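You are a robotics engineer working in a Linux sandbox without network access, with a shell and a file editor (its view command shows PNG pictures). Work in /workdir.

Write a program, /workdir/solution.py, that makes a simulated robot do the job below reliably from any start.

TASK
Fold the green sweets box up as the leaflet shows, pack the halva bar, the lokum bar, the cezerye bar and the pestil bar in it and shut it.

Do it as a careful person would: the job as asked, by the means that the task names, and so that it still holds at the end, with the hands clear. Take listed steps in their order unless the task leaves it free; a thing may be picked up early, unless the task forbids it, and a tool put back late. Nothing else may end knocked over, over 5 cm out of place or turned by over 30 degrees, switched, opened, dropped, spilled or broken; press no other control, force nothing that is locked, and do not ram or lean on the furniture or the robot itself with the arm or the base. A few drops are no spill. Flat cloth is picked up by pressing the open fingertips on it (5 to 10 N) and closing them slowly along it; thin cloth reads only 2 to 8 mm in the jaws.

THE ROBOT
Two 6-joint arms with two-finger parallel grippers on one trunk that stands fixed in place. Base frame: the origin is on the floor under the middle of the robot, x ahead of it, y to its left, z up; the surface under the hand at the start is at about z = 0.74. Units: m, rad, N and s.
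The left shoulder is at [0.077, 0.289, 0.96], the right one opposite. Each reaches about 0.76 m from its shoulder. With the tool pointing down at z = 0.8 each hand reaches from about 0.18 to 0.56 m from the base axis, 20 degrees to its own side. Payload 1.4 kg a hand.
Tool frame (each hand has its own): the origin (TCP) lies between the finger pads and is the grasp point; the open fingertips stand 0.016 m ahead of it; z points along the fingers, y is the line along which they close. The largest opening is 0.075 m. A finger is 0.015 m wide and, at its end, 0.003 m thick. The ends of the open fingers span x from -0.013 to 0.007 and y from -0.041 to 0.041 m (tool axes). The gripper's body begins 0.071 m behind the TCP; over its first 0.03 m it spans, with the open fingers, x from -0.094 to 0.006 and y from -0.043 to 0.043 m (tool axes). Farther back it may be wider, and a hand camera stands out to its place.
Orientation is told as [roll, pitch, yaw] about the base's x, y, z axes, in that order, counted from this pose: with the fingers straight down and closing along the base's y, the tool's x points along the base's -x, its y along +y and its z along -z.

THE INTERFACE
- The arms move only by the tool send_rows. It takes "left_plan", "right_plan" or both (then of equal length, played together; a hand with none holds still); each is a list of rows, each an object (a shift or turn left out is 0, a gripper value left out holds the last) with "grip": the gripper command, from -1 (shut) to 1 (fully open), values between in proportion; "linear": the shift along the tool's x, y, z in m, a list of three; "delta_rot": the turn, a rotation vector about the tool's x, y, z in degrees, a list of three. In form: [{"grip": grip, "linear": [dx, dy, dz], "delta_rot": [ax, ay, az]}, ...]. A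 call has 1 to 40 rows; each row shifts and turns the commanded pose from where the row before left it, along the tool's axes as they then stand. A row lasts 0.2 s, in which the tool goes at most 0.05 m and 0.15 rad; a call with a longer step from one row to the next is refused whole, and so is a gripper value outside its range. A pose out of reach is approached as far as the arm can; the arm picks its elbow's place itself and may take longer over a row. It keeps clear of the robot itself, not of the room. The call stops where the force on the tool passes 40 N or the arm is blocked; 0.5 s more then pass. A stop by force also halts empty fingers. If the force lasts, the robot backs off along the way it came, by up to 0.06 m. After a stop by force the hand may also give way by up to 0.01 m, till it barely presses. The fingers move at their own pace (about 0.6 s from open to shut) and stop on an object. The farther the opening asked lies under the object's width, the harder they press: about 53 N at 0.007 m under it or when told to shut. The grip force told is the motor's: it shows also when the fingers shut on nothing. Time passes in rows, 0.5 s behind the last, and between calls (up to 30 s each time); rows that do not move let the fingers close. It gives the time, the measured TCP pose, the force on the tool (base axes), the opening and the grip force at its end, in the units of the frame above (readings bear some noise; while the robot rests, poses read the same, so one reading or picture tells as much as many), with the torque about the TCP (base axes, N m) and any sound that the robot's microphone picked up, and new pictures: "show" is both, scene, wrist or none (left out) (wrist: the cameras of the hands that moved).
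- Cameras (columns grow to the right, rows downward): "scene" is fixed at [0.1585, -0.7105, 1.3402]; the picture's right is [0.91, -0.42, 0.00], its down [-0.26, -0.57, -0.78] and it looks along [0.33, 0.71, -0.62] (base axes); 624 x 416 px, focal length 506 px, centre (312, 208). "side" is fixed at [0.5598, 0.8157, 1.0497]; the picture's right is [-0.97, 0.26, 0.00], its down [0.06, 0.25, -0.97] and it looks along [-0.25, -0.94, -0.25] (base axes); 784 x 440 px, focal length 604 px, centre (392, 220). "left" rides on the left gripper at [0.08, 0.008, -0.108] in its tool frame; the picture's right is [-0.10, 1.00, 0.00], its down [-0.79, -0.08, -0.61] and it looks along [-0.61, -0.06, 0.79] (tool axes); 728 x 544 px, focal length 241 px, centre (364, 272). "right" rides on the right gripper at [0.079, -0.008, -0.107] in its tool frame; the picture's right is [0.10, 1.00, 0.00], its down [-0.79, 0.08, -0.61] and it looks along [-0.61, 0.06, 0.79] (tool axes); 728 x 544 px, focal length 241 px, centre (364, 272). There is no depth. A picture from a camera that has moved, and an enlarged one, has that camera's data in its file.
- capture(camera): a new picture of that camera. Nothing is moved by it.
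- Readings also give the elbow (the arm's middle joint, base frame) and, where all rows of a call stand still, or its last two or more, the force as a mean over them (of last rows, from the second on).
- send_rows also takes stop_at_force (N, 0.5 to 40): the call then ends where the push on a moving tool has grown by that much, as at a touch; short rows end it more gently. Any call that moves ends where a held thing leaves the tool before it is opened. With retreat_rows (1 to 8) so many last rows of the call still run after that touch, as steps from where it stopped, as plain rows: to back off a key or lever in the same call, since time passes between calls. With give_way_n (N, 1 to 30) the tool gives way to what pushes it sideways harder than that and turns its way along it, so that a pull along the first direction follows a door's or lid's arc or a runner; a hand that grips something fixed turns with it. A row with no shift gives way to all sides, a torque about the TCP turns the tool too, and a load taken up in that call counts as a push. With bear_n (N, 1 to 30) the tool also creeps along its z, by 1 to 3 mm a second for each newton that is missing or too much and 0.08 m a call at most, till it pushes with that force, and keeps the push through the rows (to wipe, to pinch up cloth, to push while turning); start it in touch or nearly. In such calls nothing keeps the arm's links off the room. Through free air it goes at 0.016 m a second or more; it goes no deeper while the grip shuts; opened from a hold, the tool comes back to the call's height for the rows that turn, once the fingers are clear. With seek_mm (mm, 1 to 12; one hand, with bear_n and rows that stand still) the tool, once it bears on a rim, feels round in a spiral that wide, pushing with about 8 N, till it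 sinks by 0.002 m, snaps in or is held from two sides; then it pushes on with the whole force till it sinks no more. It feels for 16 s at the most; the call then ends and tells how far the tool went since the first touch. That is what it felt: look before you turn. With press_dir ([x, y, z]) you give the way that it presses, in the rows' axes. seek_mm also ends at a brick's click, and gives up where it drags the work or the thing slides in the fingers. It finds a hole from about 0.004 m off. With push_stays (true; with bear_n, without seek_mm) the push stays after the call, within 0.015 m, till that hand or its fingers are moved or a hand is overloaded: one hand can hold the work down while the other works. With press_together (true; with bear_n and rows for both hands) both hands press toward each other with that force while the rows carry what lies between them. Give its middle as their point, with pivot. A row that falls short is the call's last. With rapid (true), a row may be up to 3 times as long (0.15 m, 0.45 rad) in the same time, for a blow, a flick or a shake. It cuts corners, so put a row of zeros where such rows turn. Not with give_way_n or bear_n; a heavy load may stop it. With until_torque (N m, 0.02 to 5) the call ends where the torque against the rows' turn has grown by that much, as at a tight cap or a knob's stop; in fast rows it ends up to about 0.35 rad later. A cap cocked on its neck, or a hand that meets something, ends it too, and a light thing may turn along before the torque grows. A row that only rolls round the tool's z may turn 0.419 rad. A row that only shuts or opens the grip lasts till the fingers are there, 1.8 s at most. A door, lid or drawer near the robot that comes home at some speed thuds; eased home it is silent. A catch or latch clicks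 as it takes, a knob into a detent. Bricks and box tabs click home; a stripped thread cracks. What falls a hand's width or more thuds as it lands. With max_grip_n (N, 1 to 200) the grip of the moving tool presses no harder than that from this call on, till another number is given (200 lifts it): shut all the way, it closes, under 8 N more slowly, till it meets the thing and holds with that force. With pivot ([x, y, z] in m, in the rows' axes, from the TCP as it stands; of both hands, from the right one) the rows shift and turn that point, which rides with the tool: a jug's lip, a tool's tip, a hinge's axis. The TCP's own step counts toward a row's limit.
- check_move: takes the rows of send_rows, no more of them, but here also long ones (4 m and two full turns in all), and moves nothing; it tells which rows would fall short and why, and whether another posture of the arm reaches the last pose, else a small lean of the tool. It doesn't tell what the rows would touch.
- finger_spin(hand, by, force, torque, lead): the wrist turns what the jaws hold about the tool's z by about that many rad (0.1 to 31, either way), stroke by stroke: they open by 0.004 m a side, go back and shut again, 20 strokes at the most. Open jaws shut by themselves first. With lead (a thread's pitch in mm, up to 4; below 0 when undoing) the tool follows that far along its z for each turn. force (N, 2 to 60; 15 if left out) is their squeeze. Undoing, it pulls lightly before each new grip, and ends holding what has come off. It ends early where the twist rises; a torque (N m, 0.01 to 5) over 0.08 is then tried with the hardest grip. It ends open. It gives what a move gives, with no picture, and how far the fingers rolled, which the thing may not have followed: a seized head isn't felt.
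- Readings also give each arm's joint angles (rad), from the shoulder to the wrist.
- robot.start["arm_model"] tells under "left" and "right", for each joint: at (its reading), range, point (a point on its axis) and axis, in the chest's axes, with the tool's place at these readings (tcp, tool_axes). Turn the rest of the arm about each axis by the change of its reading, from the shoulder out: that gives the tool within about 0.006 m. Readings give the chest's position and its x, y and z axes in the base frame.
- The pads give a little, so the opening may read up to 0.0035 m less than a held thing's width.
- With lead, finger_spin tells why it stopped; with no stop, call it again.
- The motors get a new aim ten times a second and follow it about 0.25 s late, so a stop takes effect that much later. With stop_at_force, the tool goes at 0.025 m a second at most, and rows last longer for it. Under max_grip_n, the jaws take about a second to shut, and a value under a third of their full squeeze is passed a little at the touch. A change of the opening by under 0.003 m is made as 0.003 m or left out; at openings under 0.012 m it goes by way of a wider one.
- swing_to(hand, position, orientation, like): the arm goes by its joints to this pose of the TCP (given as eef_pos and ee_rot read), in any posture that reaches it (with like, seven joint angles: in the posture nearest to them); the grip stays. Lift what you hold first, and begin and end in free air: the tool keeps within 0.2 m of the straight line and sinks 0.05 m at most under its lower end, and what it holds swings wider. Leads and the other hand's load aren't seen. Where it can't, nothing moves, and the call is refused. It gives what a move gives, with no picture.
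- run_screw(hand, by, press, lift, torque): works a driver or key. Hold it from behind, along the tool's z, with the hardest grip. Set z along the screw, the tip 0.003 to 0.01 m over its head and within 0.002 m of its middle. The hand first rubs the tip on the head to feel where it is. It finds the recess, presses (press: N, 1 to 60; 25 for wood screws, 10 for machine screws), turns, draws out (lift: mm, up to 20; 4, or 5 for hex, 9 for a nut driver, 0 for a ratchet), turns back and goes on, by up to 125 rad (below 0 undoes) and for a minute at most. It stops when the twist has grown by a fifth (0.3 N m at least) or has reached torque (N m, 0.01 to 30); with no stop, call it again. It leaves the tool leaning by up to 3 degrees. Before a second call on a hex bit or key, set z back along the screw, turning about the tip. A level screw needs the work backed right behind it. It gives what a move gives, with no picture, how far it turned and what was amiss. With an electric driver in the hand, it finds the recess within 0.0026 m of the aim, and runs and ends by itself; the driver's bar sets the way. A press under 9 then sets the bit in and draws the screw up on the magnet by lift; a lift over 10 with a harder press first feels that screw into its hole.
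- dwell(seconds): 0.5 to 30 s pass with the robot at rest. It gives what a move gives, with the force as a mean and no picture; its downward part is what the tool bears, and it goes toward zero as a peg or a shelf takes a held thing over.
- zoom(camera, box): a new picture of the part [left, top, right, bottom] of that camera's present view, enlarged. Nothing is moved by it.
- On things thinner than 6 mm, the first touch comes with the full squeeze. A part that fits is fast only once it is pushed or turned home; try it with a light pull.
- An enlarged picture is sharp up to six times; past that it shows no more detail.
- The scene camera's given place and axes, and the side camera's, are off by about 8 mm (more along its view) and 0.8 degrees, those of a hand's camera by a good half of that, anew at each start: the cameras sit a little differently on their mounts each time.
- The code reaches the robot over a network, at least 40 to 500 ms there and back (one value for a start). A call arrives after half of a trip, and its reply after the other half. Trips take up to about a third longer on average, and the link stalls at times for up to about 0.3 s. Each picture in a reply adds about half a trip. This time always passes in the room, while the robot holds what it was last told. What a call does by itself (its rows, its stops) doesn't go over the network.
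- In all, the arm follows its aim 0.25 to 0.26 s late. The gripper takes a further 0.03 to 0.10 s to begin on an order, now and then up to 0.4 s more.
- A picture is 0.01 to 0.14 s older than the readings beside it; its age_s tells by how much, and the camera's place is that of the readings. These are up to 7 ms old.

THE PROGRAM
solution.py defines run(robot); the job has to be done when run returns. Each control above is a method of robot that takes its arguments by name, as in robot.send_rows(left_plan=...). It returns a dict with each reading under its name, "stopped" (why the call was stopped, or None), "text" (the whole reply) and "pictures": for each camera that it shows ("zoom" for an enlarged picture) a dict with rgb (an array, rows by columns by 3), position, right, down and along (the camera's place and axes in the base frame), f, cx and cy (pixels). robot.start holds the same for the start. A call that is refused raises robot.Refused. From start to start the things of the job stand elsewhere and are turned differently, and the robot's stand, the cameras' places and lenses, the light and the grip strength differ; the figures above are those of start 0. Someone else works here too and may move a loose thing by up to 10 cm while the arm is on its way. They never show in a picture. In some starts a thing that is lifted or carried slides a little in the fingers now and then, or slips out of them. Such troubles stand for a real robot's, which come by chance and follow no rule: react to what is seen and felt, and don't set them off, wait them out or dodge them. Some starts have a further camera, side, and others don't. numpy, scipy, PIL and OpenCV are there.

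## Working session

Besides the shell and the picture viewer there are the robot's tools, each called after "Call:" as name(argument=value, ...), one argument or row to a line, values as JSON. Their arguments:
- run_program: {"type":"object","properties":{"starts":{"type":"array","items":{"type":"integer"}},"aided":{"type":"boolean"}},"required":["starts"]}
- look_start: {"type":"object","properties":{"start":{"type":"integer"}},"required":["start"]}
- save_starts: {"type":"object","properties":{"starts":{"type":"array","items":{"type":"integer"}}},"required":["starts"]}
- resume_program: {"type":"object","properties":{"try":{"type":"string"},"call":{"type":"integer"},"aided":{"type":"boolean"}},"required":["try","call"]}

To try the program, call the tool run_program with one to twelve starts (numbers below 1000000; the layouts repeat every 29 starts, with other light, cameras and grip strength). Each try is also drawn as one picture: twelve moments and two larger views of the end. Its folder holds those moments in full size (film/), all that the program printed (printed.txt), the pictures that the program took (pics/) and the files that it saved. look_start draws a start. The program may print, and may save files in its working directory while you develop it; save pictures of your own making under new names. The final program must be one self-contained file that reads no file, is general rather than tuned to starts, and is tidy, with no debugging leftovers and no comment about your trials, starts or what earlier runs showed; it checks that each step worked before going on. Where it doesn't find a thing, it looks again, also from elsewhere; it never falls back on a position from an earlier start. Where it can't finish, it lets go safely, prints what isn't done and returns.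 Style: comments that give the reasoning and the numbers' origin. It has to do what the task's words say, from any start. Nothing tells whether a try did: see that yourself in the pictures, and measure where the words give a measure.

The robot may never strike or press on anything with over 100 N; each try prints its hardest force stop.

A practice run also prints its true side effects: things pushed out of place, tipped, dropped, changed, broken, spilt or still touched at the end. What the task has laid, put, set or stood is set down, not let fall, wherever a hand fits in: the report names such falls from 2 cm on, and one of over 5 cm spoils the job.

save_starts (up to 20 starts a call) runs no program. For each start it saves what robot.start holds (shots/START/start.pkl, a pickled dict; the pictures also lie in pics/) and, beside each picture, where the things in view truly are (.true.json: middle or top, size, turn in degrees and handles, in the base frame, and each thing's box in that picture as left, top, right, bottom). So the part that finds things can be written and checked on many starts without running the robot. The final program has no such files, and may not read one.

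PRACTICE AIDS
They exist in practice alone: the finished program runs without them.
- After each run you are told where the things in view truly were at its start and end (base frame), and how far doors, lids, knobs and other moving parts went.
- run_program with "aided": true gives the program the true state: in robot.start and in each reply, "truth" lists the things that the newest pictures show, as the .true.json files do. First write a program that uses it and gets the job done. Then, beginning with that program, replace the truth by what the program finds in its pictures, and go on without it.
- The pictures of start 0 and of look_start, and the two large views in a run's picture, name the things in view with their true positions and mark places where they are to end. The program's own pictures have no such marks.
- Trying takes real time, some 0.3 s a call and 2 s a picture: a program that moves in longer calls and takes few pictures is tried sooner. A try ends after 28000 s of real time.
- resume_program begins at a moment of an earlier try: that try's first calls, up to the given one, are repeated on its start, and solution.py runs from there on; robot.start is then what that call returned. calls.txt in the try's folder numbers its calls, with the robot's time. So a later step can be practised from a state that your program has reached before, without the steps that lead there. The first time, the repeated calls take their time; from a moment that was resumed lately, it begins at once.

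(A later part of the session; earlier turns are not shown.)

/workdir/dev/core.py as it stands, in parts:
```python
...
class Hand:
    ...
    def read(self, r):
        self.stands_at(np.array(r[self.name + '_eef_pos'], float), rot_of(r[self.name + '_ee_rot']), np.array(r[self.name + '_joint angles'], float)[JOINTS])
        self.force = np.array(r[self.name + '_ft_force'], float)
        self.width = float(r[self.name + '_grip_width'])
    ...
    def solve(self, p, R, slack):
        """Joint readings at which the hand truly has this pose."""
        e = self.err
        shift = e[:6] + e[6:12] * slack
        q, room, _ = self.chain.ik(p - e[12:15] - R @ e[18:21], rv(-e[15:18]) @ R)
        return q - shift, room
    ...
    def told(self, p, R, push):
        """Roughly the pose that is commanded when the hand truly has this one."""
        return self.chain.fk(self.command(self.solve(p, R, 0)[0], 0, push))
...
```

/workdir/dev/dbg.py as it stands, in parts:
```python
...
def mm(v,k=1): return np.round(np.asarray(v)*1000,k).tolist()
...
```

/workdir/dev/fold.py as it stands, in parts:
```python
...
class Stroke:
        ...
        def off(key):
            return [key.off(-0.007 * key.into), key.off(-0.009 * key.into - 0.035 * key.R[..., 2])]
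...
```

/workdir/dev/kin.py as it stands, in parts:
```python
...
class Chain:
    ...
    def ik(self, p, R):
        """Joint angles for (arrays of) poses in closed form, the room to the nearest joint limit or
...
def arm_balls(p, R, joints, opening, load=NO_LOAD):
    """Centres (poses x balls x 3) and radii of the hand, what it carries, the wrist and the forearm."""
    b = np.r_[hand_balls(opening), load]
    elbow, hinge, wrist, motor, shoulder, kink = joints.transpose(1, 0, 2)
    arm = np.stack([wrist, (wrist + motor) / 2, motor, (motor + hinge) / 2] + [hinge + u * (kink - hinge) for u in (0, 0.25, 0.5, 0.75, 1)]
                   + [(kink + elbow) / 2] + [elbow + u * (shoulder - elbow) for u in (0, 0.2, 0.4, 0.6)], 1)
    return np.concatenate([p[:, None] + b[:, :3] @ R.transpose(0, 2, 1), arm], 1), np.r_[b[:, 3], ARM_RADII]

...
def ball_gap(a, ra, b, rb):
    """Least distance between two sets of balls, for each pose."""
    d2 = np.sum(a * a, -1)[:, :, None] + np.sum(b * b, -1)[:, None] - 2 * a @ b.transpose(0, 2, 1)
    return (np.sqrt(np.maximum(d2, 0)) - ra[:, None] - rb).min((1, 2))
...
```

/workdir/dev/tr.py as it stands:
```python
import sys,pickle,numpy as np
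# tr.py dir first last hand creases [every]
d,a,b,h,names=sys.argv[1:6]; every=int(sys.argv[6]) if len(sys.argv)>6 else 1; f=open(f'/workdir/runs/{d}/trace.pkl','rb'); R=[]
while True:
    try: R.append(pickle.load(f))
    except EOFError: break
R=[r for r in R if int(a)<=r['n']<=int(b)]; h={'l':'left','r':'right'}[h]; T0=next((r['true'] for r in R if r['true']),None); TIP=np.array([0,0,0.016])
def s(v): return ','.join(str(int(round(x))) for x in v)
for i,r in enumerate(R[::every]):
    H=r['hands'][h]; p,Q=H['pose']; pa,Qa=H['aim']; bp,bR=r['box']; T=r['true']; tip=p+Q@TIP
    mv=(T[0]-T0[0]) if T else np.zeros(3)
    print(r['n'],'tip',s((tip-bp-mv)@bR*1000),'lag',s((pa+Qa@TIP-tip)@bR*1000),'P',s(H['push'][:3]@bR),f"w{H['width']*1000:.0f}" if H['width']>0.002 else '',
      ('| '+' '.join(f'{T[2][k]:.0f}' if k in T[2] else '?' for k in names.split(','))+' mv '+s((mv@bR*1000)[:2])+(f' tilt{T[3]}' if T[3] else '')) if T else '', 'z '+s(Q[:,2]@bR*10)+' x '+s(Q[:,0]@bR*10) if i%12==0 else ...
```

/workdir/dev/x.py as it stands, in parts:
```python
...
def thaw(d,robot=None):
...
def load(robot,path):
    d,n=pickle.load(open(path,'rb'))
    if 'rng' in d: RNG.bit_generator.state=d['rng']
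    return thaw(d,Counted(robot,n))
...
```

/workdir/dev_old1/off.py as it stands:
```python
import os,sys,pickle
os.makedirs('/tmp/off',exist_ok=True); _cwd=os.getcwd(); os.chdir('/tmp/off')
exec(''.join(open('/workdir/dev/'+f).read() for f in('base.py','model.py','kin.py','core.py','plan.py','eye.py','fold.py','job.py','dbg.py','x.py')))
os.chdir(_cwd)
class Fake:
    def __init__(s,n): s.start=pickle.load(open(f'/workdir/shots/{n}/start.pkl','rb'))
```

```bash
cd /workdir && python3 dev/tr.py 085_start7 174 204 l side+,fear+,bear+ 1 2>&1 | cut -c1-160 | head -40; python3 dev/tr.py 085_start12 31 56 l side+ 1 | cut -c1-160
```

```text
174 tip 141,20,49 lag 3,-1,5 P 0,0,0  | 70 0 0 mv 0,0 z -4,-6,-7 x 9,0,-5
175 tip 141,21,49 lag 3,-1,5 P 0,0,0  | 70 0 0 mv 0,0 
177 tip 138,14,39 lag 1,-1,4 P 0,0,0  | 70 0 0 mv 0,0 
178 tip 129,0,27 lag 1,0,1 P 0,0,0  | 70 0 0 mv 0,0 
179 tip 131,-2,30 lag -1,2,-2 P 0,0,0  | 70 0 0 mv 0,0 
180 tip 131,-1,29 lag -1,2,-1 P 0,0,0  | 70 0 0 mv 0,0 
181 tip 129,2,26 lag 1,-1,1 P 0,0,0  | 70 0 0 mv 0,0 
182 tip 117,1,28 lag 6,-1,0 P -2,0,0  | 80 0 0 mv 0,0 
183 tip 117,-1,29 lag 0,1,1 P -1,0,0  | 80 0 0 mv 0,0 
184 tip 117,-1,29 lag -4,1,1 P 0,0,0  | 81 0 0 mv 0,0 
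185 tip 113,-1,29 lag 1,2,0 P -1,0,0  | 86 0 0 mv 0,0 
186 tip 106,-2,30 lag 0,2,2 P -1,1,1  | 94 0 0 mv 0,0 
187 tip 102,0,32 lag -2,1,2 P -1,1,1  | 98 0 0 mv 0,0 z -3,-6,-7 x 9,0,-4
188 tip 96,0,32 lag -2,0,3 P -1,1,1  | 105 0 0 mv 0,0 
189 tip 87,-9,48 lag 2,9,-14 P -1,1,2  | 101 0 0 mv 0,0 
190 tip 87,-7,45 lag 3,7,-11 P -1,3,-1  | 104 0 0 mv 0,0 
191 tip 72,0,32 lag 11,-1,2 P -1,4,-3  | 134 -0 0 mv 0,0 
192 tip 88,11,22 lag -10,-11,9 P 1,4,-3  | 130 -1 -1 mv 0,0 
193 tip 90,13,17 lag -18,-13,10 P 0,2,-1  | 120 -1 -1 mv 0,0 
194 tip 43,-12,40 lag 29,11,-14 P -3,-1,1  | 78 -1 -1 mv 0,0 
195 tip 81,16,5 lag -9,-15,19 P 2,2,-2  | 74 -1 -1 mv 0,0 
196 tip 65,-14,39 lag 9,12,-13 P -1,-2,1  | 74 -1 -1 mv 0,0 
197 tip 71,20,5 lag -2,-20,18 P 1,1,-2  | 74 -1 -1 mv 1,1 
198 tip 67,16,11 lag 13,-18,19 P -1,0,-3  | 74 -1 -1 mv 0,0 
199 tip 97,5,29 lag 1,-4,6 P 0,0,0  | 68 -1 -1 mv 0,0 z -3,-6,-7 x 9,0,-4
200 tip 106,4,29 lag 10,-4,1 P 0,0,0  | 58 -1 -1 mv 0,0 
201 tip 123,7,42 lag 6,1,-2 P 0,0,0  | 58 -1 -1 mv 0,0 
202 tip 137,21,56 lag 1,1,-1 P 0,0,0  | 58 -1 -1 mv 0,0 
31 tip 157,23,30 lag -3,-1,-1 P 0,0,0  | 10 mv 0,0 z 1,-7,-7 x -10,1,-2
33 tip 154,15,17 lag -1,0,1 P 0,0,0  | 10 mv 0,0 
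34 tip 154,0,4 lag -1,0,-1 P 0,0,0  | 10 mv 0,0 
35 tip 148,0,4 lag 0,0,0 P -4,0,0  | 10 mv 0,0 
36 tip 148,0,4 lag -2,0,-1 P -4,0,0  | 10 mv 0,0 
37 tip 146,1,5 lag -2,-1,2 P -5,0,0  | 11 mv 0,0 
38 tip 145,0,9 lag -2,-1,2 P -5,0,0  | 17 mv 0,0 
39 tip 144,0,13 lag -5,0,1 P -5,0,0  | 22 mv 0,0 
40 tip 144,0,13 lag -4,0,-1 P -6,0,1  | 22 mv 0,0 
41 tip 142,0,14 lag -3,0,-2 P -7,0,0  | 24 mv 0,0 
42 tip 141,0,18 lag -6,0,0 P -8,0,0  | 29 mv 0,0 
43 tip 140,0,17 lag -5,0,-3 P -9,0,0  | 29 mv 0,0 
44 tip 140,0,18 lag -5,0,-2 P -10,0,0  | 29 mv 0,0 z 1,-7,-7 x -10,1,-2
45 tip 138,0,19 lag -4,0,-3 P -11,0,-1  | 31 mv 0,0 
46 tip 135,0,24 lag -4,0,-4 P -10,0,-1  | 40 mv 0,0 
47 tip 134,1,23 lag -3,-1,-3 P -11,0,-2  | 40 mv 0,0 
48 tip 130,0,29 lag -4,0,-5 P -11,0,-3  | 49 mv 0,0 
49 tip 121,0,35 lag -2,0,-9 P -10,0,-3  | 63 mv 0,0 
50 tip 92,-1,31 lag 21,1,-2 P -8,0,-5  | 107 mv 0,0 
51 tip 92,0,30 lag 7,0,1 P -3,0,-2  | 112 mv 0,0 
52 tip 96,-2,31 lag -3,1,0 P 0,0,0  | 107 mv 0,0 
53 tip 99,-2,38 lag -7,2,5 P 0,0,0  | 98 mv 0,0 
54 tip 88,8,58 lag 3,-1,5 P 0,0,0  | 59 mv 0,0 
55 tip 91,13,78 lag 0,0,-2 P 0,0,0  | 59 mv 0,0 
```

```bash
cd /workdir && python3 dev/tr.py 085_start12 64 94 l side+,fear+,bear+ 1 | cut -c1-160; python3 dev/tr.py 085_start28 30 63 l side-,fear-,bear- 1 | cut -c1-160
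```

```text
65 tip 133,14,56 lag 1,-1,2 P 0,0,0  | 59 0 0 mv 0,0 z 1,-4,-9 x 4,9,-3
66 tip 134,14,56 lag 1,-1,2 P 0,0,0  | 59 0 0 mv 0,0 
68 tip 138,9,41 lag 0,-1,2 P 0,0,0  | 59 0 0 mv 0,0 
69 tip 140,0,24 lag 0,0,0 P 0,0,0  | 59 0 0 mv 0,0 
70 tip 128,-2,26 lag 4,2,-2 P -3,0,0  | 68 0 0 mv 0,0 
71 tip 125,-2,27 lag 2,2,0 P -2,0,0  | 73 0 0 mv 0,0 
72 tip 123,-1,29 lag -1,1,0 P -1,1,0  | 77 0 0 mv 0,0 
73 tip 121,1,31 lag -6,-1,-1 P 0,1,0  | 78 0 0 mv 0,0 
74 tip 117,1,31 lag -2,-1,-2 P -1,1,0  | 81 0 0 mv 0,0 
75 tip 109,1,32 lag 1,-1,-1 P -2,0,-1  | 92 0 0 mv 0,0 
76 tip 101,1,31 lag 1,-1,4 P -2,0,-1  | 104 0 0 mv 0,0 
77 tip 97,0,33 lag -2,-1,3 P -1,0,0  | 107 0 0 mv 0,0 
78 tip 92,0,34 lag -3,-1,0 P -2,0,0  | 111 0 0 mv 0,0 z 2,-4,-9 x 5,8,-3
79 tip 87,0,32 lag -3,0,1 P -2,0,0  | 118 0 0 mv 0,0 
80 tip 83,0,32 lag -4,0,-2 P -3,0,0  | 123 0 0 mv 0,0 
81 tip 73,2,29 lag 5,-1,1 P -4,0,0  | 134 -0 0 mv 0,0 
82 tip 75,0,30 lag 1,-1,-2 P -3,0,0  | 134 -0 -0 mv 0,0 
83 tip 75,-1,28 lag -3,1,-4 P -3,0,0  | 135 -1 -1 mv 0,0 
84 tip 73,-1,27 lag -2,1,-3 P -3,0,-1  | 136 -4 -4 mv 0,0 
85 tip 73,-1,25 lag -1,1,-2 P -4,0,-1  | 138 -7 -7 mv 0,0 
86 tip 71,0,25 lag 0,0,-1 P -4,0,-2  | 139 -9 -9 mv 0,0 
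87 tip 72,0,25 lag 0,0,-1 P -4,0,-2  | 139 -9 -9 mv 0,0 
88 tip 72,3,23 lag 4,-2,5 P -1,0,-3  | 144 -30 -29 mv 0,0 
89 tip 98,-1,37 lag -5,0,-3 P 0,0,0  | 102 -29 -29 mv 0,0 
90 tip 102,-1,38 lag -3,1,-2 P 0,0,0  | 98 -29 -29 mv 0,0 z 2,-4,-9 x 5,8,-3
91 tip 115,-1,29 lag 3,1,1 P 0,0,0  | 88 -29 -29 mv 0,0 
92 tip 120,6,41 lag 3,0,2 P 0,0,0  | 87 -29 -29 mv 0,0 
93 tip 120,13,61 lag 2,0,1 P 0,0,0  | 87 -29 -29 mv 0,0 
30 tip -166,-2,32 lag 2,2,0 P 0,0,0  | 13 0 0 mv 0,0 z 5,0,-9 x 0,10,0
31 tip -166,-2,32 lag 2,2,0 P 0,0,0  | 13 0 0 mv 0,0 
33 tip -158,-1,18 lag 1,0,2 P 0,0,0  | 13 0 0 mv 0,0 
34 tip -145,0,1 lag 0,0,1 P 0,0,0  | 13 0 0 mv 0,0 
35 tip -140,0,1 lag 2,0,0 P 4,0,0  | 11 0 0 mv 0,0 
36 tip -139,-1,3 lag 3,0,2 P 4,0,0  | 11 0 0 mv 0,0 
37 tip -138,-1,6 lag 3,0,1 P 5,0,0  | 17 0 0 mv 0,0 
38 tip -136,2,10 lag 2,0,1 P 5,0,1  | 21 0 0 mv 2,-1 
39 tip -133,1,16 lag 3,0,0 P 6,0,1  | 30 0 0 mv 2,-1 
40 tip -133,3,18 lag 2,-1,0 P 6,0,1  | 32 0 0 mv 7,-2 
41 tip -131,3,21 lag 5,-1,1 P 6,0,1  | 37 0 0 mv 7,-2 
42 tip -130,4,22 lag 1,-1,-2 P 7,0,1  | 39 0 0 mv 10,-2 
43 tip -127,3,25 lag 4,-1,1 P 6,-1,1  | 43 0 0 mv 10,-2 z 5,0,-9 x 0,10,0
44 tip -127,4,25 lag 4,-1,-1 P 7,-1,1  | 43 0 0 mv 10,-2 
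45 tip -126,3,27 lag -1,1,-2 P 7,-1,1  | 47 0 0 mv 13,-4 
46 tip -118,2,33 lag -4,1,-4 P 6,-1,0  | 60 0 0 mv 13,-4 
47 tip -117,2,33 lag -1,1,-2 P 4,-1,-1  | 63 0 0 mv 13,-4 
48 tip -110,2,35 lag -4,2,-4 P 4,0,-1  | 72 0 0 mv 13,-4 
49 tip -109,2,35 lag 0,2,-1 P 4,0,-2  | 73 0 0 mv 13,-4 
50 tip -107,3,33 lag 3,1,2 P 4,0,-2  | 75 0 0 mv 13,-4 
51 tip -101,4,32 lag 1,0,1 P 4,0,-2  | 84 0 0 mv 13,-4 
52 tip -95,4,32 lag -1,0,-1 P 4,0,-2  | 96 0 0 mv 13,-4 
53 tip -88,3,31 lag -2,0,-2 P 4,0,-2  | 108 0 0 mv 13,-4 
54 tip -83,3,28 lag -4,0,-2 P 4,0,-2  | 119 0 0 mv 13,-4 
55 tip -79,3,26 lag -4,0,-3 P 3,0,-3  | 128 0 0 mv 13,-4 z 5,0,-9 x -1,10,0
56 tip -80,2,25 lag -3,2,-3 P 2,0,-3  | 128 0 0 mv 13,-4 
57 tip -80,2,24 lag -3,1,-2 P 2,1,-4  | 128 0 0 mv 13,-4 
58 tip -88,3,24 lag 0,1,2 P 1,0,-3  | 115 -0 -0 mv 13,-4 
59 tip -106,4,34 lag -1,0,1 P 0,0,0  | 79 -0 -0 mv 13,-4 
60 tip -118,3,30 lag -2,0,0 P 0,0,0  | 76 -0 -0 mv 13,-4 
61 tip -132,1,43 lag -2,2,0 P 0,0,0  | 76 -0 -0 mv 13,-4 
62 tip -143,0,61 lag -1,3,0 P 0,0,0  | 76 -0 -0 mv 13,-4 
```

```bash
cd /workdir && cat > /tmp/b.py <<'E'
import pickle,glob,sys,numpy as np
np.set_printoptions(suppress=True,linewidth=200)
for d in ['085_start7','085_start12','084_start17']:
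    fs=sorted(glob.glob(f'/workdir/runs/{d}/state_*.pkl'))
    for f in fs[::max(1,len(fs)//8)]:
        s,n=pickle.load(open(f,'rb'))
        print(d,n,*[h[0]+' '+str(np.round(H['band']*1000).astype(int).tolist()).replace(' ','') for h,H in s['hands'].items()])
E
python3 /tmp/b.py; python3 dev/tr.py 085_start28 34 59 r side- 3 | cut -c1-160;  python3 dev/tr.py 085_start7 186 199 r side+ 1 | cut -c1-160; grep -n "^19[0-6] \|^18[89] " runs/085_start7/calls.txt | cut -c1-260
```

```text
085_start7 12 l [[-4,-16,-26,-14,-10,-11],[6,25,12,17,10,14]] r [[-5,-21,-26,-17,-12,-10],[6,25,20,17,13,12]]
085_start7 27 l [[-4,-16,-26,-14,-10,-11],[6,25,12,17,10,14]] r [[-5,-26,-11,-13,-15,-10],[6,11,15,12,13,11]]
085_start7 64 l [[-4,-16,-21,-13,-18,-11],[2,24,7,17,10,12]] r [[-6,-20,-16,-12,-14,-13],[6,9,12,12,14,14]]
085_start7 91 l [[-4,-16,-21,-13,-18,-11],[2,24,7,17,10,12]] r [[-6,-24,-13,-15,-12,-14],[9,9,18,12,15,16]]
085_start7 108 l [[-2,-19,-21,-13,-20,-8],[2,24,13,16,13,12]] r [[-6,-28,-12,-23,-14,-16],[9,17,18,11,15,15]]
085_start7 168 l [[-5,-21,-27,-9,-25,-14],[11,35,4,28,17,13]] r [[-7,-26,-5,-21,-16,-19],[10,13,21,7,14,14]]
085_start7 206 l [[-8,-26,-27,-10,-23,-15],[9,30,6,25,18,12]] r [[-5,-29,-8,-16,-20,-19],[8,19,21,7,14,11]]
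085_start7 220 l [[-9,-30,-32,-8,-22,-14],[9,33,7,23,17,14]] r [[-5,-29,-8,-16,-20,-19],[8,19,21,7,14,11]]
085_start12 12 l [[-7,-17,-26,-18,-10,-9],[6,25,16,17,11,11]] r [[-5,-19,-26,-17,-10,-13],[6,25,13,17,10,11]]
085_start12 24 l [[-7,-22,-28,-17,-9,-13],[5,27,15,18,11,11]] r [[-5,-19,-26,-17,-10,-13],[6,25,13,17,10,11]]
085_start12 59 l [[-6,-30,-21,-17,-17,-10],[6,26,16,21,13,14]] r [[-5,-19,-22,-18,-10,-13],[7,20,14,17,11,14]]
085_start12 97 l [[-7,-31,-22,-14,-17,-9],[7,25,15,22,10,12]] r [[-5,-23,-17,-25,-10,-14],[8,21,12,18,12,14]]
085_start12 114 l [[-7,-30,-21,-15,-17,-9],[5,20,11,18,11,12]] r [[-3,-22,-18,-25,-8,-14],[9,21,11,19,13,14]]
085_start12 174 l [[-8,-36,-19,-17,-17,-7],[7,23,12,17,11,12]] r [[-7,-26,-17,-19,-8,-15],[8,18,14,15,15,14]]
085_start12 210 l [[-8,-28,-20,-19,-14,-8],[9,22,16,16,14,15]] r [[-6,-21,-15,-24,-12,-15],[8,18,17,15,15,18]]
084_start17 13 l [[-6,-20,-26,-17,-12,-15],[6,25,14,17,11,11]] r [[-6,-19,-26,-17,-8,-11],[6,25,13,15,9,10]]
084_start17 211 l [[-6,-32,-26,-14,-21,-17],[7,29,12,17,11,14]] r [[-9,-19,-18,-19,-17,-14],[6,20,12,17,8,11]]
084_start17 396 l [[-7,-30,-23,-14,-24,-16],[6,27,10,17,10,13]] r [[-9,-26,-18,-12,-14,-11],[7,22,11,20,8,11]]
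084_start17 474 l [[-5,-21,-16,-15,-17,-18],[2,20,13,14,10,13]] r [[-5,-27,-25,-9,-15,-8],[6,20,7,23,8,13]]
084_start17 658 l [[-8,-24,-19,-19,-21,-15],[4,19,10,15,9,10]] r [[-3,-24,-27,-13,-19,-6],[13,26,6,26,13,24]]
084_start17 782 l [[-10,-34,-17,-17,-24,-16],[4,25,11,13,11,10]] r [[-3,-23,-40,-4,-13,-6],[3,38,1,32,15,16]]
084_start17 951 l [[-10,-42,-10,-22,-23,-18],[-3,16,18,9,16,12]] r [[-2,-18,-39,-6,-8,-6],[3,32,-5,32,16,15]]
084_start17 1106 l [[-11,-29,-12,-25,-18,-22],[17,11,20,-3,-14,14]] r [[-5,-26,-36,-2,-13,-7],[6,23,1,31,14,14]]
084_start17 1283 l [[-9,-31,-13,-18,-28,-20],[4,16,20,8,11,9]] r [[-5,-30,-32,-1,-13,-7],[6,20,2,28,17,14]]
34 tip 3,-27,0 lag 1,0,5 P 0,0,-14  | 13 mv 0,0 z 0,8,-6 x -8,-3,-4
37 tip 3,-28,0 lag 1,0,5 P 0,0,-14  | 17 mv 0,0 
40 tip 0,-27,1 lag -3,3,5 P 0,0,-14  | 32 mv 7,-2 
43 tip -2,-27,0 lag -5,3,5 P 0,0,-14  | 43 mv 10,-2 
46 tip -3,-27,0 lag -7,4,5 P 0,0,-14  | 60 mv 13,-4 
49 tip -3,-27,0 lag -7,4,5 P 0,0,-14  | 73 mv 13,-4 
52 tip -3,-27,0 lag -7,4,5 P 0,0,-14  | 96 mv 13,-4 
55 tip -3,-27,0 lag -7,4,5 P 0,0,-14  | 128 mv 13,-4 
58 tip -3,-27,0 lag -7,4,5 P 0,0,-14  | 115 mv 13,-4 
186 tip 0,3,3 lag 1,2,1 P 0,0,-14  | 94 mv 0,0 z 3,3,-9 x -2,9,2
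187 tip 0,3,2 lag 1,2,1 P 0,0,-14  | 98 mv 0,0 
188 tip 0,3,2 lag 0,2,1 P 0,0,-14  | 105 mv 0,0 
189 tip 0,3,2 lag 0,2,1 P 0,0,-14  | 101 mv 0,0 
190 tip 0,3,2 lag 1,2,1 P 0,0,-14  | 104 mv 0,0 
191 tip 0,3,2 lag 0,2,1 P 0,0,-14  | 134 mv 0,0 
192 tip 0,3,2 lag 0,2,1 P 0,0,-14  | 130 mv 0,0 
193 tip 0,3,2 lag 0,2,1 P 0,0,-14  | 120 mv 0,0 
194 tip 0,3,3 lag 0,2,1 P 0,0,-14  | 78 mv 0,0 
195 tip 0,3,3 lag 0,2,1 P 0,0,-14  | 74 mv 0,0 
196 tip 0,3,3 lag 0,2,1 P 0,0,-14  | 74 mv 0,0 
197 tip 0,2,3 lag 0,2,1 P 0,0,-14  | 74 mv 1,1 
198 tip 0,3,3 lag 0,2,1 P 0,0,-14  | 74 mv 0,0 z 3,3,-9 x -2,9,2
199 tip 0,3,3 lag 0,2,1 P 0,0,-14  | 68 mv 0,0 
188:188 354.9 s send_rows
189:189 356.4 s send_rows
190:190 358.1 s send_rows
191:191 359.6 s send_rows
192:192 360.9 s send_rows
193:193 362.7 s send_rows
194:194 364.3 s send_rows
195:195 366.5 s send_rows
196:196 368.4 s send_rows
```

```bash
cd /workdir && cat > /tmp/c.py <<'E'
exec(open('/workdir/dev/off.py').read())
d='/workdir/runs/085_start7/'
W=thaw(pickle.load(open(d+'state_0168.pkl','rb'))[0])
f=open(d+'trace.pkl','rb'); R=[]
while True:
    try: R.append(pickle.load(f))
    except EOFError: break
H=W.hands['left']; G=W.hands['right']
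for r in R:
    if 186<=r['n']<=199:
        a=r['hands']['left']; b=r['hands']['right']
        q,room=H.solve(*a['pose'],0); qa,_=H.solve(*a['aim'],0)
        def balls(H,p,Q,push):
            p,Q=H.told(p,Q,push); return arm_balls(p[None],Q[None],H.chain.ik(p[None],Q[None])[2],0.0)
        c1,r1=balls(H,*a['aim'],a['push']); c2,r2=balls(G,*b['aim'],b['push'])
        print(r['n'],np.round(q,2),'aim-q',np.round((qa-q)*1000).astype(int),'room',round(float(room),2),'gap',mm(ball_gap(c1,r1,c2,r2),0),np.round(a['force']))
print(H.chain.lo,H.chain.hi)
E
OMP_NUM_THREADS=1 python3 /tmp/c.py; head -c 600 runs/085_start7/printed.txt
```

```text
186 [ 0.7   0.9   1.52  0.08  1.11 -1.27] aim-q [  0 -11  16 -10   1   3] room 0.56 gap [89.0] [ 8. -4. -3.]
187 [ 0.72  0.88  1.54  0.08  1.14 -1.26] aim-q [ 1 -8  7 -2 -7  2] room 0.57 gap [85.0] [ 8. -4. -3.]
188 [ 0.73  0.88  1.54  0.07  1.17 -1.26] aim-q [  0  -9  10  -7 -10  -2] room 0.58 gap [75.0] [ 8. -4. -3.]
189 [ 0.76  0.86  1.54  0.05  1.18 -1.25] aim-q [-5 14 12 10 -3  1] room 0.59 gap [66.0] [ 7. -4. -1.]
190 [ 0.75  0.86  1.54  0.05  1.17 -1.25] aim-q [-1  8 13  5 12  1] room 0.58 gap [74.0] [-1. -0.  5.]
191 [ 0.78  0.88  1.55  0.07  1.18 -1.24] aim-q [-14  -5  11 -19  12  -7] room 0.59 gap [77.0] [ 2. -1.  6.]
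192 [ 0.77  0.88  1.56  0.1   1.25 -1.24] aim-q [  5  -2   2 -54 -38  -5] room 0.61 gap [78.0] [ 2. -1.  4.]
193 [ 0.77  0.89  1.57  0.08  1.26 -1.24] aim-q [ 18  -1  -6 -47 -44  -6] room 0.61 gap [61.0] [2. 4. 4.]
194 [ 0.83  0.88  1.55 -0.    1.19 -1.25] aim-q [-30   7  12  31  60   3] room 0.59 gap [36.0] [-5.  5.  1.]
195 [ 0.79  0.91  1.58  0.06  1.27 -1.25] aim-q [  9 -17 -14 -33 -23   4] room 0.61 gap [66.0] [-1. -1.  4.]
196 [ 0.81  0.89  1.54 -0.    1.23 -1.24] aim-q [-10   5  16  30  16   0] room 0.6 gap [52.0] [ 0.  0. -3.]
197 [ 0.8   0.9   1.59  0.07  1.25 -1.24] aim-q [  0  -5 -26 -45 -12  -1] room 0.61 gap [63.0] [-2. -1.  4.]
198 [ 0.8   0.9   1.56  0.1   1.21 -1.23] aim-q [-14 -16  -1 -63  22 -13] room 0.6 gap [61.0] [-3.  1. -2.]
199 [ 0.72  0.89  1.53  0.11  1.14 -1.26] aim-q [ -2 -11  13 -34   1   2] room 0.57 gap [85.0] [-1. -1. -3.]
[-2.58309 -1.53589  0.03491 -1.53589  0.03491 -2.05949] [3.01942 2.05949 3.05433 1.53589 3.10669 2.05949]
```

```bash
cd /workdir && grep -n "^look 2\|^look 9[0-9]" runs/085_start12/log.txt | head; ls runs/085_start12/pics | head -80 | tr '\n' ' '; ls runs/084_start17 | head -5; ls runs/084_start17/look_* | wc -l; du -sh runs/084_start17 runs; df -h /workdir | tail -1
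```

```text
14:look 21 lrss 656/748 off [8.0, 3.0, 0.0] 0 
18:look 29 r 128/145 off [7.0, 4.0, 1.0] 0 
29:look 94 lrss 416/629 off [7.0, 2.0, 2.0] 0 fear+ -0/-29 bear+ -1/-29
54:look 207 lrss 458/704 off [7.0, 0.0, 1.0] 0 fear+ 1/-29 bear+ -0/-29 fear- -7/-23
000_left.json 000_left.png 000_right.json 000_right.png 000_scene.json 000_scene.png 000_side.json 000_side.png 001_zoom.json 001_zoom.png 002_zoom.json 002_zoom.png 006_left.json 006_left.png 007_right.json 007_right.png 008_scene.json 008_scene.png 009_side.json 009_side.png 013_left.json 013_left.png 014_right.json 014_right.png 017_left.json 017_left.png 026_left.json 026_left.png 027_right.json 027_right.png 028_scene.json 028_scene.png 029_side.json 029_side.png 036_right.json 036_right.png 040_left.json 040_left.png 069_left.json 069_left.png 070_right.json 070_right.png 071_scene.json 071_scene.png 072_side.json 072_side.png 079_right.json 079_right.png 082_left.json 082_left.png 113_left.json 113_left.png 114_right.json 114_right.png 115_scene.json 115_scene.png 116_side.json 116_side.png 123_left.json 123_left.png 132_left.json 132_left.png 133_right.json 133_right.png 134_scene.json 134_scene.png 135_side.json 135_side.png 139_left.json 139_left.png 154_left.json 154_left.png 155_right.json 155_right.png 156_scene.json 156_scene.png 157_side.json 157_side.png 161_left.json 161_left.png calls.txt
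film
film.png
log.txt
look_0012.pkl
114
152M	runs/084_start17
3.7G	runs
/dev/vda        252G  5.5G   76G   7% /
```

```bash
cd /workdir && python3 dev/st.py 084_start17,084_start7 | cut -c1-210
```

```text
== 084_start17
13 side- edge #1: l1.02 > side- 12
25 side- #1: S l1.21 STOP BAIL60.3 S l1.21 S l1.21 l0.56 > side- 76
108 side+ edge #1: S l1.21 l1.02 > side+ 10
145 side+ #1: l0.57 BAIL0.0 > side+ 11
172 side+ #2: l0.58 > bear+ -11 fear+ -10 side+ 81
211 fear+ #1: r0.84 > fear+ 79
254 fear- #1: r1.03 > fear- 86 side- 70
293 bear+ #1: l0.97 > bear+ 80
335 bear- #1: l0.88 > bear- 80
376 side+ upright #1: l1.12 > side+ 84
396 side- upright #1: l1.18 > side- 75
412 side- upright #2: r1.16 > side- 76
430 side- upright #3: l1.17 > side- 76
447 inner edge #1: r0.97 > inner 3 top 5
462 inner edge #2: r0.94 > inner 5
474 front #1: r0.85 > front 45 side+ 79 top 23 !top 23/29
522 side+ upright #2: l1.11 > side+ 83 !top 23/29
543 side- upright #4: l1.14 > side- 75 !top 22/29
559 roll #1: S r1.19 r0.97 STOP <CLICKS 2> > front 93 inner 94 top 86 !top 86/92 inner 94/87 fear+ 78/90 side- 76/90 fear- 84/90
643 flap edge #1: l1.18 > flap 11 !top 83/92 inner 97/87 fear+ 77/90 side- 78/90
658 flap edge #2: l1.14 > flap 18 side- 83 !top 82/92 inner 97/87 fear+ 76/90 side- 83/90
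670 flap #1: l0.88 > bear- 78 flap 74 side- 89 !inner 99/87
712 wing+ edge #1: l1.13 > wing+ 11 !inner 98/87 fear+ 77/90
728 wing+ edge #2: l1.08 > top 89 wing+ 18 !inner 100/87 fear+ 78/90
740 wing+ #1: l0.69 > wing+ 87 !inner 101/87
782 wing- edge #1: S r1.18 l0.97 > inner 106 wing- 11 !inner 106/87 fear- 82/90
818 wing- edge #2: l0.91 > wing- 19 !inner 107/87
830 wing- #1: l0.64 MOVED > wing- 73 !inner 105/87
876 wing- #2: l0.65 > wing- 89 !inner 105/87 fear+ 78/90
914 halva #1: l1.03 <PACK halva 60 left 0 0 0 0.068> <near [-16,5,0] 2 0.88> <grip 32 5> <grip 32 4.2> <laid [[60,44],[60,-41]] 0.84> >  !inner 107/87 fear+ 78/90
951 lokum #1: l1.16 <PACK lokum 20 left -16 0 0 0.068> <near [-14,10,0] 1 0.94> <grip 32 5.2> <grip 32 5.9> <laid [[20,41],[21,-44]] 0.86> >  !inner 107/87 fear+ 78/90
980 cezerye #1: r1.17 <PACK cezerye -20 right -8 0 0 0.068> <near [1,-5,0] 0 0.72> <grip 31.7 7.2> <grip 31.7 6.2> <laid [[-15,-25],[-19,60]] 0.57> > top 86 !top 86/92 inner 104/87 fear+ 79/90
1014 pestil #1: r-0.21 <PACK pestil None right 24 0 0 0.068> <near [2,1,0] 2 0.77> <grip 32 5.9> <grip 32 6.5> <laid [[-5,-251],[36,-176]] 0.76> > side- 85 !inner 104/87 fear+ 78/90
1044 pestil #2: r1.03 <PACK pestil -60 right -8 0 0 0.068> <near [3,-1,0] -2 0.82> <grip 32 5.7> <grip 32 6.3> <laid [[-64,-33],[-65,52]] 0.69> >  !top 84/92 inner 106/87 fear+ 80/90
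1072 lift #1: l1.01 > back 4 lid 18 !inner 107/87 fear+ 79/90 fear- 79/90
1106 raise #1: l0.85 > lid 22 !top 86/92 inner 106/87 fear+ 80/90 fear- 79/90
1148 raise #2: l0.85 > lid 26 !inner 106/87 fear+ 79/90 fear- 78/90
1184 raise #3: l0.89 >  !top 86/92 inner 106/87 fear+ 79/90
1217 raise #4: l0.87 >  !top 86/92 inner 107/87 fear+ 78/90 fear- 78/90
1250 raise #5: l0.89 >  !top 85/92 inner 108/87 fear+ 78/90 fear- 78/90
1283 raise #6: l0.86 >  !top 85/92 inner 107/87 fear+ 78/90 fear- 78/90
1315 raise #7: l0.89 >  !top 85/92 inner 107/87 fear+ 78/90 fear- 78/90
1347 raise #8: l0.88 >  !top 85/92 inner 108/87 fear+ 78/90
1379 raise #9: l0.88 <GIVE UP the step "raise" has failed again and again> >  !top 85/92 inner 108/87 fear+ 77/90 fear- 78/90
1415 end: <PEEK 1417 front 89 top 92 back 4 lid 32 flap 73 wing+ 86 wing- 90 0> > 
== 084_start7
12 side- edge #1: r1.1 > side- 12
27 side- #1: r0.75 BAIL0.0 > side- 57
64 side- #2: r0.92 > bear- -14 side- 80 !fear- 3/-16
93 side+ edge #1: r1.11 > side+ 12
109 side+ #1: S r1.1 l0.84 BAIL0.0 > side+ 76 !fear- 3/-16
165 fear+ #1: r0.83 > fear+ 81
211 fear- #1: r1.12 > fear- 83
255 bear+ #1: l1.0 > bear+ 83
298 bear- #1: S r1.2 l0.84 > bear- 84
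365 side+ upright #1: r1.05 > side+ 76
385 side+ upright #2: r1.05 > side+ 76
402 side+ upright #3: r1.01 > side+ 77
418 side- upright #1: r1.21 > side- 84
435 inner edge #1: r0.95 > 
449 inner edge #2: r0.92 > inner 2
464 inner edge #3: r0.94 > inner 4
477 inner edge #4: r0.92 > inner 3
489 front #1: r0.72 BAIL0.0 > front 6 inner 15 top 24 !top 24/41 inner 15/-0
527 front #2: r0.84 > front 8 top 28 !top 28/44 inner 15/0
563 front #3: r0.86 > front 7 inner 10 top 35 !top 35/45 inner 10/0
597 front #4: r0.85 > front 8 !top 35/46 inner 8/0
633 side+ upright #4: r1.02 > side+ 76 !top 35/45 inner 10/0
656 front #5: r0.83 BAIL0.0 > front 7 top 40 !top 40/46 inner 7/1
675 front #6: r0.88 BAIL0.0 > front 7 inner 0 top 44
714 front #7: r0.82 > front 9 top 49
747 front #8: r0.87 > front 7 inner -6 top 57 !top 57/51 inner -6/0
790 roll #1: S r1.21 r0.67 <CLICKS 0> > front 38 inner 3 top 33 !front 38/7 top 33/94
877 roll #2: r0.65 <CLICKS 0> > front 44 inner 23 top 43 !front 44/6 top 43/94 inner 23/2
931 roll #3: r0.62 <CLICKS 0> > inner 3 top 33 !front 43/6 top 33/94
988 roll #4: r0.6 <CLICKS 0> >  !front 40/6 top 34/94
1042 side- upright #2: r1.17 > side- 84 !front 37/6 top 35/94
1063 roll #5: r0.64 <CLICKS 0> > fear+ 80 front 43 inner 0 !front 43/6 top 34/95
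1121 roll #6: r0.66 <CLICKS 0> >  !front 43/6 top 34/95
1175 roll #7: r0.65 <CLICKS 0> >  !front 43/6 top 34/95
1231 roll #8: r0.69 <CLICKS 0> >  !front 43/6 top 33/95
1288 roll #9: r0.76 <CLICKS 0> <GIVE UP the step "roll" has failed again and again> > inner 4 !front 40/6 top 36/95
1349 end: <PEEK 1351 front 6 top 95 inner 2 back -0 flap 0 side+ 77 side- 80 0> > 
```

```bash
cd /workdir && ls runs/084_start17/pics | tail -12; ls runs/084_start17/film; python3 - <<'E'
import pickle,glob,numpy as np
for d in ('084_start17','084_start12'):
  for f in sorted(glob.glob(f'/workdir/runs/{d}/true_*.pkl'))[::-1]:
    p,R,a=pickle.load(open(f,'rb'))
    if 'bear+' in a and 'bear-' in a and a.get('back',0)>1: print(d,f[-8:-4],{k:round(v) for k,v in a.items() if k in('bear+','bear-','back','lid','side+','side-')})
E
```

```text
971_left.json
971_left.png
986_left.json
986_left.png
987_right.json
987_right.png
988_scene.json
988_scene.png
989_side.json
989_side.png
993_left.json
993_left.png
00_0s.png
01_157s.png
02_337s.png
03_648s.png
04_866s.png
05_1123s.png
06_1297s.png
07_1523s.png
08_1732s.png
09_1964s.png
10_2171s.png
11_2283s.png
```

```bash
cd /workdir && python3 - <<'E'
import pickle,glob,numpy as np
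for d in ('084_start17','084_start12'):
  for f in sorted(glob.glob(f'/workdir/runs/{d}/true_*.pkl'))[-28:]:
    p,R,a=pickle.load(open(f,'rb'))
    if len(a)>6: print(d[-2:],f[-8:-4],' '.join(f'{k} {v:.0f}' for k,v in a.items() if k in('bear+','bear-','back','lid','side+','side-')))
E
ls runs/084_start17/pics | sort -n | tail -12 | tr '\n' ' '; python3 dev/st.py 084_start12,084_start1,084_start28 | cut -c1-170
```

```text
17 0997 bear- 79 lid 0 back 0 side+ 89 bear+ 79 side- 89
17 1011 lid 0 back 0 bear- 79 side+ 89 bear+ 79 side- 89
17 1030 lid 0 bear- 79 side+ 89 side- 89
17 1041 lid 0 bear- 79 side+ 89 side- 89
17 1058 bear- 79 back 0 side+ 89 bear+ 79 side- 89
17 1069 back 0 bear- 79 side+ 89 bear+ 79 side- 89
17 1077 lid -0 bear- 79 side+ 89 bear+ 79
17 1080 lid -0 side+ 89 bear+ 79
17 1103 lid 19 bear- 79 side+ 89
17 1112 lid 19 side+ 89 side- 89
17 1115 lid 19 side+ 90 side- 90
17 1145 lid 23 side+ 90 bear+ 79 side- 90
17 1150 lid 23 side+ 90 side- 90
17 1181 lid 27 side+ 90 side- 90
17 1186 lid 27 side+ 90 side- 90
17 1214 lid 28 side+ 90 bear+ 79 side- 90
17 1219 lid 28 side+ 90 side- 90
17 1247 lid 28 side+ 90 side- 90
17 1252 lid 28 side+ 90 side- 90
17 1280 lid 29 side+ 90 side- 90
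17 1285 lid 29 side+ 90 side- 90
17 1312 lid 30 side+ 90 side- 90
17 1317 lid 30 side+ 90 side- 90
17 1344 lid 31 side+ 90 side- 90
17 1349 lid 31 side+ 90 side- 90
17 1376 lid 31 side+ 90 side- 90
17 1381 lid 31 side+ 90 side- 90
17 1408 lid 32 side+ 90 side- 90
12 1368 bear+ -34 side- 90 bear- 81 back 0 side+ 84
12 1374 lid -0 back 0 side+ 84 side- 90 bear- 81
12 1391 side- 89 bear- 81 lid -0 back 0 side+ 84
12 1409 bear+ -34 side- 89 bear- 81 back 0 side+ 84
12 1426 bear+ -34 side- 89 bear- 81 back 0 side+ 84
12 1432 side- 89 bear- 81 lid -0 back 0 side+ 84
12 1447 side- 89 bear- 81 lid -0 back 0 side+ 84
12 1455 side- 89 bear- 81 lid -0 side+ 84
12 1461 side- 89 lid -0 side+ 84
12 1488 side- 89 lid 15 side+ 90
12 1494 lid 15 side+ 90 side- 89 bear- 81
12 1526 side- 89 lid 23 side+ 90
12 1531 lid 23 side+ 90 side- 89
12 1558 side- 89 lid 30 side+ 90
12 1563 side- 89 bear- 81 lid 30 side+ 90
12 1595 side- 89 lid 32 side+ 90
12 1600 lid 32 side+ 90 side- 89 bear- 81
12 1631 side- 89 bear- 81 lid 32 side+ 90
12 1636 lid 32 side+ 90 side- 89
12 1665 side- 89 lid 33 side+ 89
12 1670 lid 33 side+ 89 side- 89
12 1697 side- 89 lid 33 side+ 89
12 1702 lid 33 side+ 89 side- 89
12 1729 side- 89 lid 33 side+ 89
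12 1734 lid 33 side+ 89 side- 89 bear- 81
12 1763 side- 89 lid 33 side+ 89
12 1768 lid 33 side+ 89 side- 89 bear- 81
12 1798 side- 89 lid 33 side+ 89
1446_left.json 1446_left.png 1447_right.json 1447_right.png 1448_scene.json 1448_scene.png 1449_side.json 1449_side.png 1454_scene.json 1454_scene.png 1455_side.json 1455_side.png == 084_start12
12 side+ edge #1: l1.02 > side+ 10
24 side+ #1: l0.59 BAIL0.2 > side+ 64
58 side+ #2: l0.95 > fear+ 4 side+ 86 !fear+ 4/-34 bear+ -0/-34
96 side- edge #1: l1.02 > side- 12
112 side- #1: S l0.95 r0.83 MOVED > bear- -6 fear- -6 side- 77 !fear+ 5/-34 bear+ -0/-34
172 fear+ #1: r1.0 > fear+ 0 !fear+ 1/-34 bear+ -0/-34
207 fear+ #2: r0.97 > fear+ 81 !fear+ 81/-34 bear+ -0/-34
248 fear- #1: r1.09 > fear- 81 side- 72 !fear+ 81/-34 bear+ -0/-34
286 bear+ #1: l0.96 >  !bear+ 1/-34
329 bear+ #2: l0.96 >  !bear+ 2/-34
372 bear+ #3: l0.98 > bear+ 2 !bear+ 2/-34
406 bear+ #4: l0.95 > bear+ 0 !bear+ 1/-34
444 bear+ #5: l0.82 > bear+ 80 !fear+ 78/-34 bear+ 80/-34
487 bear- #1: l1.01 > bear- 81 !fear+ 78/-34
525 side- upright #1: l1.18 > side- 75 !bear+ 80/-34
545 side- upright #2: l1.17 > side- 75
561 side- upright #3: l1.16 > side- 75
577 side- upright #4: r1.16 > side- 76 !fear+ 77/-33
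595 inner edge #1: r0.97 > inner 6 top 4 !fear+ 77/-33 bear+ 81/-34
610 front #1: r0.86 > front 42 top 25 !fear+ 76/-34 bear+ 81/-34
653 roll #1: S r1.18 r0.78 STOP <CLICKS 2> > front 91 inner 99 side- 82 top 81 !top 81/90 inner 99/89 bear+ 82/-34 side- 82/89 fear- 78/90
742 flap edge #1: l1.12 > flap 11 side- 87 top 86 !inner 97/89 bear+ 82/-34
758 flap edge #2: l1.08 > flap 17 top 90 !inner 97/89 bear+ 82/-34
771 flap #1: l0.82 BAIL0.0 > flap 54 !inner 100/89 bear+ 82/-34
807 flap #2: l0.99 > flap 70 !inner 99/89 bear+ 83/-34
844 wing+ edge #1: S l1.19 l1.06 > wing+ 10 !top 96/90 inner 99/89 bear+ 84/-34
878 wing+ edge #2: l1.04 > wing+ 19 !top 97/90 inner 98/89 bear+ 85/-34
891 wing+ #1: S l1.18 l0.85 > front 82 inner 93 side- 85 wing+ 90 !bear+ 85/-34
956 wing- edge #1: S r1.2 l1.11 > wing- 13 !top 99/90 bear+ 85/-34 fear- 76/90
991 wing- #1: S r1.16 r0.86 BAIL0.0 > front 81 wing- 15 !bear+ 85/-34 fear- 74/90
1042 wing- #2: r0.88 BAIL0.0 > wing- 15 !bear+ 85/-34 fear- 73/90
1068 wing- #3: r0.88 BAIL0.0 > wing- 15 !bear+ 84/-34
1093 wing- #4: r0.85 BAIL0.0 > wing- 48 !bear+ 85/-34 fear- 72/90
1123 wing- #5: r1.0 STOP BAIL0.0 > wing- 58 !bear+ 85/-34 wing- 58/67
1150 wing- #6: r1.05 MOVED > wing- 65 !bear+ 86/-34 fear- 70/90
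1185 wing- #7: r1.02 > wing- 90 !bear+ 86/-34 fear- 69/90
1224 halva #1: l0.58 <PACK halva -20 left -32 18 0 0.068> RESYNC <near [-3,1,0] -3 0.68> <grip 32 4.8> STOP <TROUBLE the halva bar is not in the jaws> > fear- 74 flap 70 
1249 halva #2: <bar halva [615,260] 0.34> RESYNC <bar halva [614,257] 0.5> l0.78 <PACK halva 20 left -32 0 0 0.068> RESYNC <near [-2,0,0] -1 0.83> <grip 31.9 5.4> <grip 3
1298 lokum #1: l1.08 <PACK lokum -20 left -32 0 0 0.068> RESYNC <near [-3,-2,0] -1 0.95> <grip 31.9 5.6> <grip 31.9 5.9> <laid [[-21,42],[-21,-43]] 0.91> >  !top 102/90 f
1334 cezerye #1: r0.6 <PACK cezerye -60 right -24 -18 0 0.068> RESYNC <near [-8,-7,0] 0 0.73> <grip 32 3.8> RESYNC <grip 31.8 4.9> <laid [[-62,-30],[-62,55]] 0.52> >  !to
1371 pestil #1: S r1.12 r0.86 <PACK pestil 60 right 0 0 0 0.068> <near [-3,-6,0] 0 0.82> <grip 31.9 6.3> <grip 31.9 6.5> <laid [[57,41],[56,-44]] 0.79> >  !top 101/90 fea
1429 lift #1: S r1.21 l0.4 <out of reach left [0.329 0.003 0.888] -0.07> > back 6 lid 13 side+ 92 !top 100/90 fear+ 83/-67 side- 83/89 fear- 80/90 wing- 83/90
1491 raise #1: l0.85 > back 11 flap 72 lid 22 !top 100/90 fear+ 85/-67 side- 82/89 fear- 79/90 wing- 83/90
1529 raise #2: l0.93 > lid 27 !top 100/90 fear+ 84/-67 side- 82/89 fear- 79/90 wing- 83/90
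1561 raise #3: l0.97 > back 22 lid 13 !top 101/90 lid 13/32 fear+ 85/-67 side- 82/89 fear- 79/90
1598 raise #4: l0.93 >  !top 101/90 lid 11/32 fear+ 85/-67 side- 81/89
1634 raise #5: l0.91 > bear+ 97 !top 100/90 lid 8/33 fear+ 84/-67 side- 81/89 fear- 79/90
1668 raise #6: l0.9 > lid 14 wing+ 98 !top 101/90 lid 14/33 fear+ 85/-67 wing+ 98/90 side- 82/89 fear- 79/90
1700 raise #7: l0.93 > lid 10 !top 102/90 lid 10/33 fear+ 85/-67 wing+ 96/90 side- 81/89
1732 raise #8: l0.95 > back 20 lid 18 !top 101/90 lid 18/33 fear+ 84/-67 side- 81/89 fear- 78/90
1766 raise #9: l0.95 <GIVE UP the step "raise" has failed again and again> > flap 80 !top 100/90 lid 17/33 flap 80/72 fear+ 84/-67 side- 81/89 fear- 78/90
1805 end: <PEEK 1807 front 89 top 90 inner 89 back 11 lid 33 flap 72 wing+ 90 side- 89 wing- 90 0> > 
== 084_start1
12 side- edge #1: l1.11 > side- 12
26 side- #1: l0.8 > side- 75
71 side+ edge #1: l1.06 > side+ 9
90 side+ edge #2: l1.05 > side+ 16
103 side+ #1: l0.67 BAIL0.0 > fear+ -6 side+ 63 !fear+ -6/0
136 side+ #2: l0.95 > fear+ 3 side+ 87 !fear+ 3/-33 bear+ -1/-29
168 fear+ #1: r0.88 > fear+ 4 !fear+ 4/-33 bear+ 0/-29
215 fear+ #2: r0.89 > fear+ 4 !fear+ 4/-33 bear+ 0/-29
255 fear+ #3: r0.82 > fear+ 4 !fear+ 4/-33 bear+ 0/-29
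292 fear+ #4: r0.78 > fear+ 4 !fear+ 4/-33 bear+ 1/-29
334 fear+ #5: r0.83 > fear+ 3 !fear+ 3/-33 bear+ 1/-29
382 fear+ #6: r0.82 > fear+ 3 !fear+ 3/-33 bear+ 1/-29
421 fear+ #7: r0.83 > fear+ 3 !fear+ 3/-33 bear+ 1/-29
464 fear+ #8: r0.84 > fear+ 3 !fear+ 3/-33 bear+ 1/-29
510 fear+ #9: r0.75 BAIL0.0 <GIVE UP the step "fear+" has failed again and again> > fear+ 3 !fear+ 3/-33 bear+ 1/-29
559 end: <PEEK 561 inner 0 back 0 lid -0 flap 0 wing+ 0 side- 74 wing- 0 0> > 
== 084_start28
12 side- edge #1: l0.97 > side- 12
26 side- #1: l0.85 > fear- -4 side- 73
69 side+ edge #1: S l1.17 l1.02 > side+ 8 side- 69
108 side+ edge #2: l1.03 > side+ 13
121 side+ #1: l0.68 BAIL0.7 > side+ 61
155 side+ #2: l0.96 > side+ 73 !side+ 73/86 fear+ -1/-33 bear+ -0/-34
185 fear+ #1: S l1.11 r0.97 > fear+ -34 side+ 87 !bear+ -3/-33
260 fear+ #2: r0.91 BAIL0.0 > fear+ 76 side+ 81 !bear+ -6/-33
305 fear- #1: S l1.21 S l1.21 S l1.21 N-9 <TROUBLE out of reach> > fear- 0
367 fear- #2: l0.12 > fear- 82 !bear+ -9/-32
408 bear+ #1: S l1.05 l0.96 BAIL0.0 > bear+ -29
461 bear+ #2: l0.86 MOVED BAIL0.0 > bear+ 5 side+ 76 !side+ 76/44 bear+ 5/-4
500 bear+ #3: l0.86 > bear+ -4 side+ 72 !side+ 72/44
540 bear+ #4: l0.84 BAIL0.0 > bear+ 4 side+ 63
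569 side+ #3: l0.67 <TROUBLE no way for the holding hand> > side+ 61 side- 69
578 side+ #4: l0.7 STOP BAIL0.0 MOVED > fear+ 71 side+ 62 side- 73
619 bear+ #5: l0.91 BAIL0.0 > bear+ 73 side+ 58 !side+ 58/36
663 side+ #5: l0.83 > bear+ 78 side+ 55
703 side+ #6: l0.83 > side+ 55
739 bear- #1: l0.95 > bear- 60 side- 68
780 side- #2: r0.96 MOVED > side- 72
817 bear- #2: l0.96 > bear- 74 !side- 71/61
857 side+ upright #1: l1.17 MOVED <TROUBLE the box has moved> > bear- 78 side+ 54 side- 66
872 side+ upright #2: l1.14 > side+ 54
884 side+ upright #3: l1.14 > side+ 54
898 side+ upright #4: l1.14 > side+ 54
912 side+ upright #5: l1.11 > side+ 54
923 side+ upright #6: l1.14 > side+ 54
935 side+ upright #7: l1.12 > side+ 54
946 side+ upright #8: l1.08 > side+ 54
957 side+ upright #9: l1.11 <GIVE UP the step "side+ upright" has failed again and again> > side+ 54
971 end: <PEEK 973 inner 0 back -0 lid 0 flap 0 wing+ 0 side- 69 wing- 0 0> > 
```

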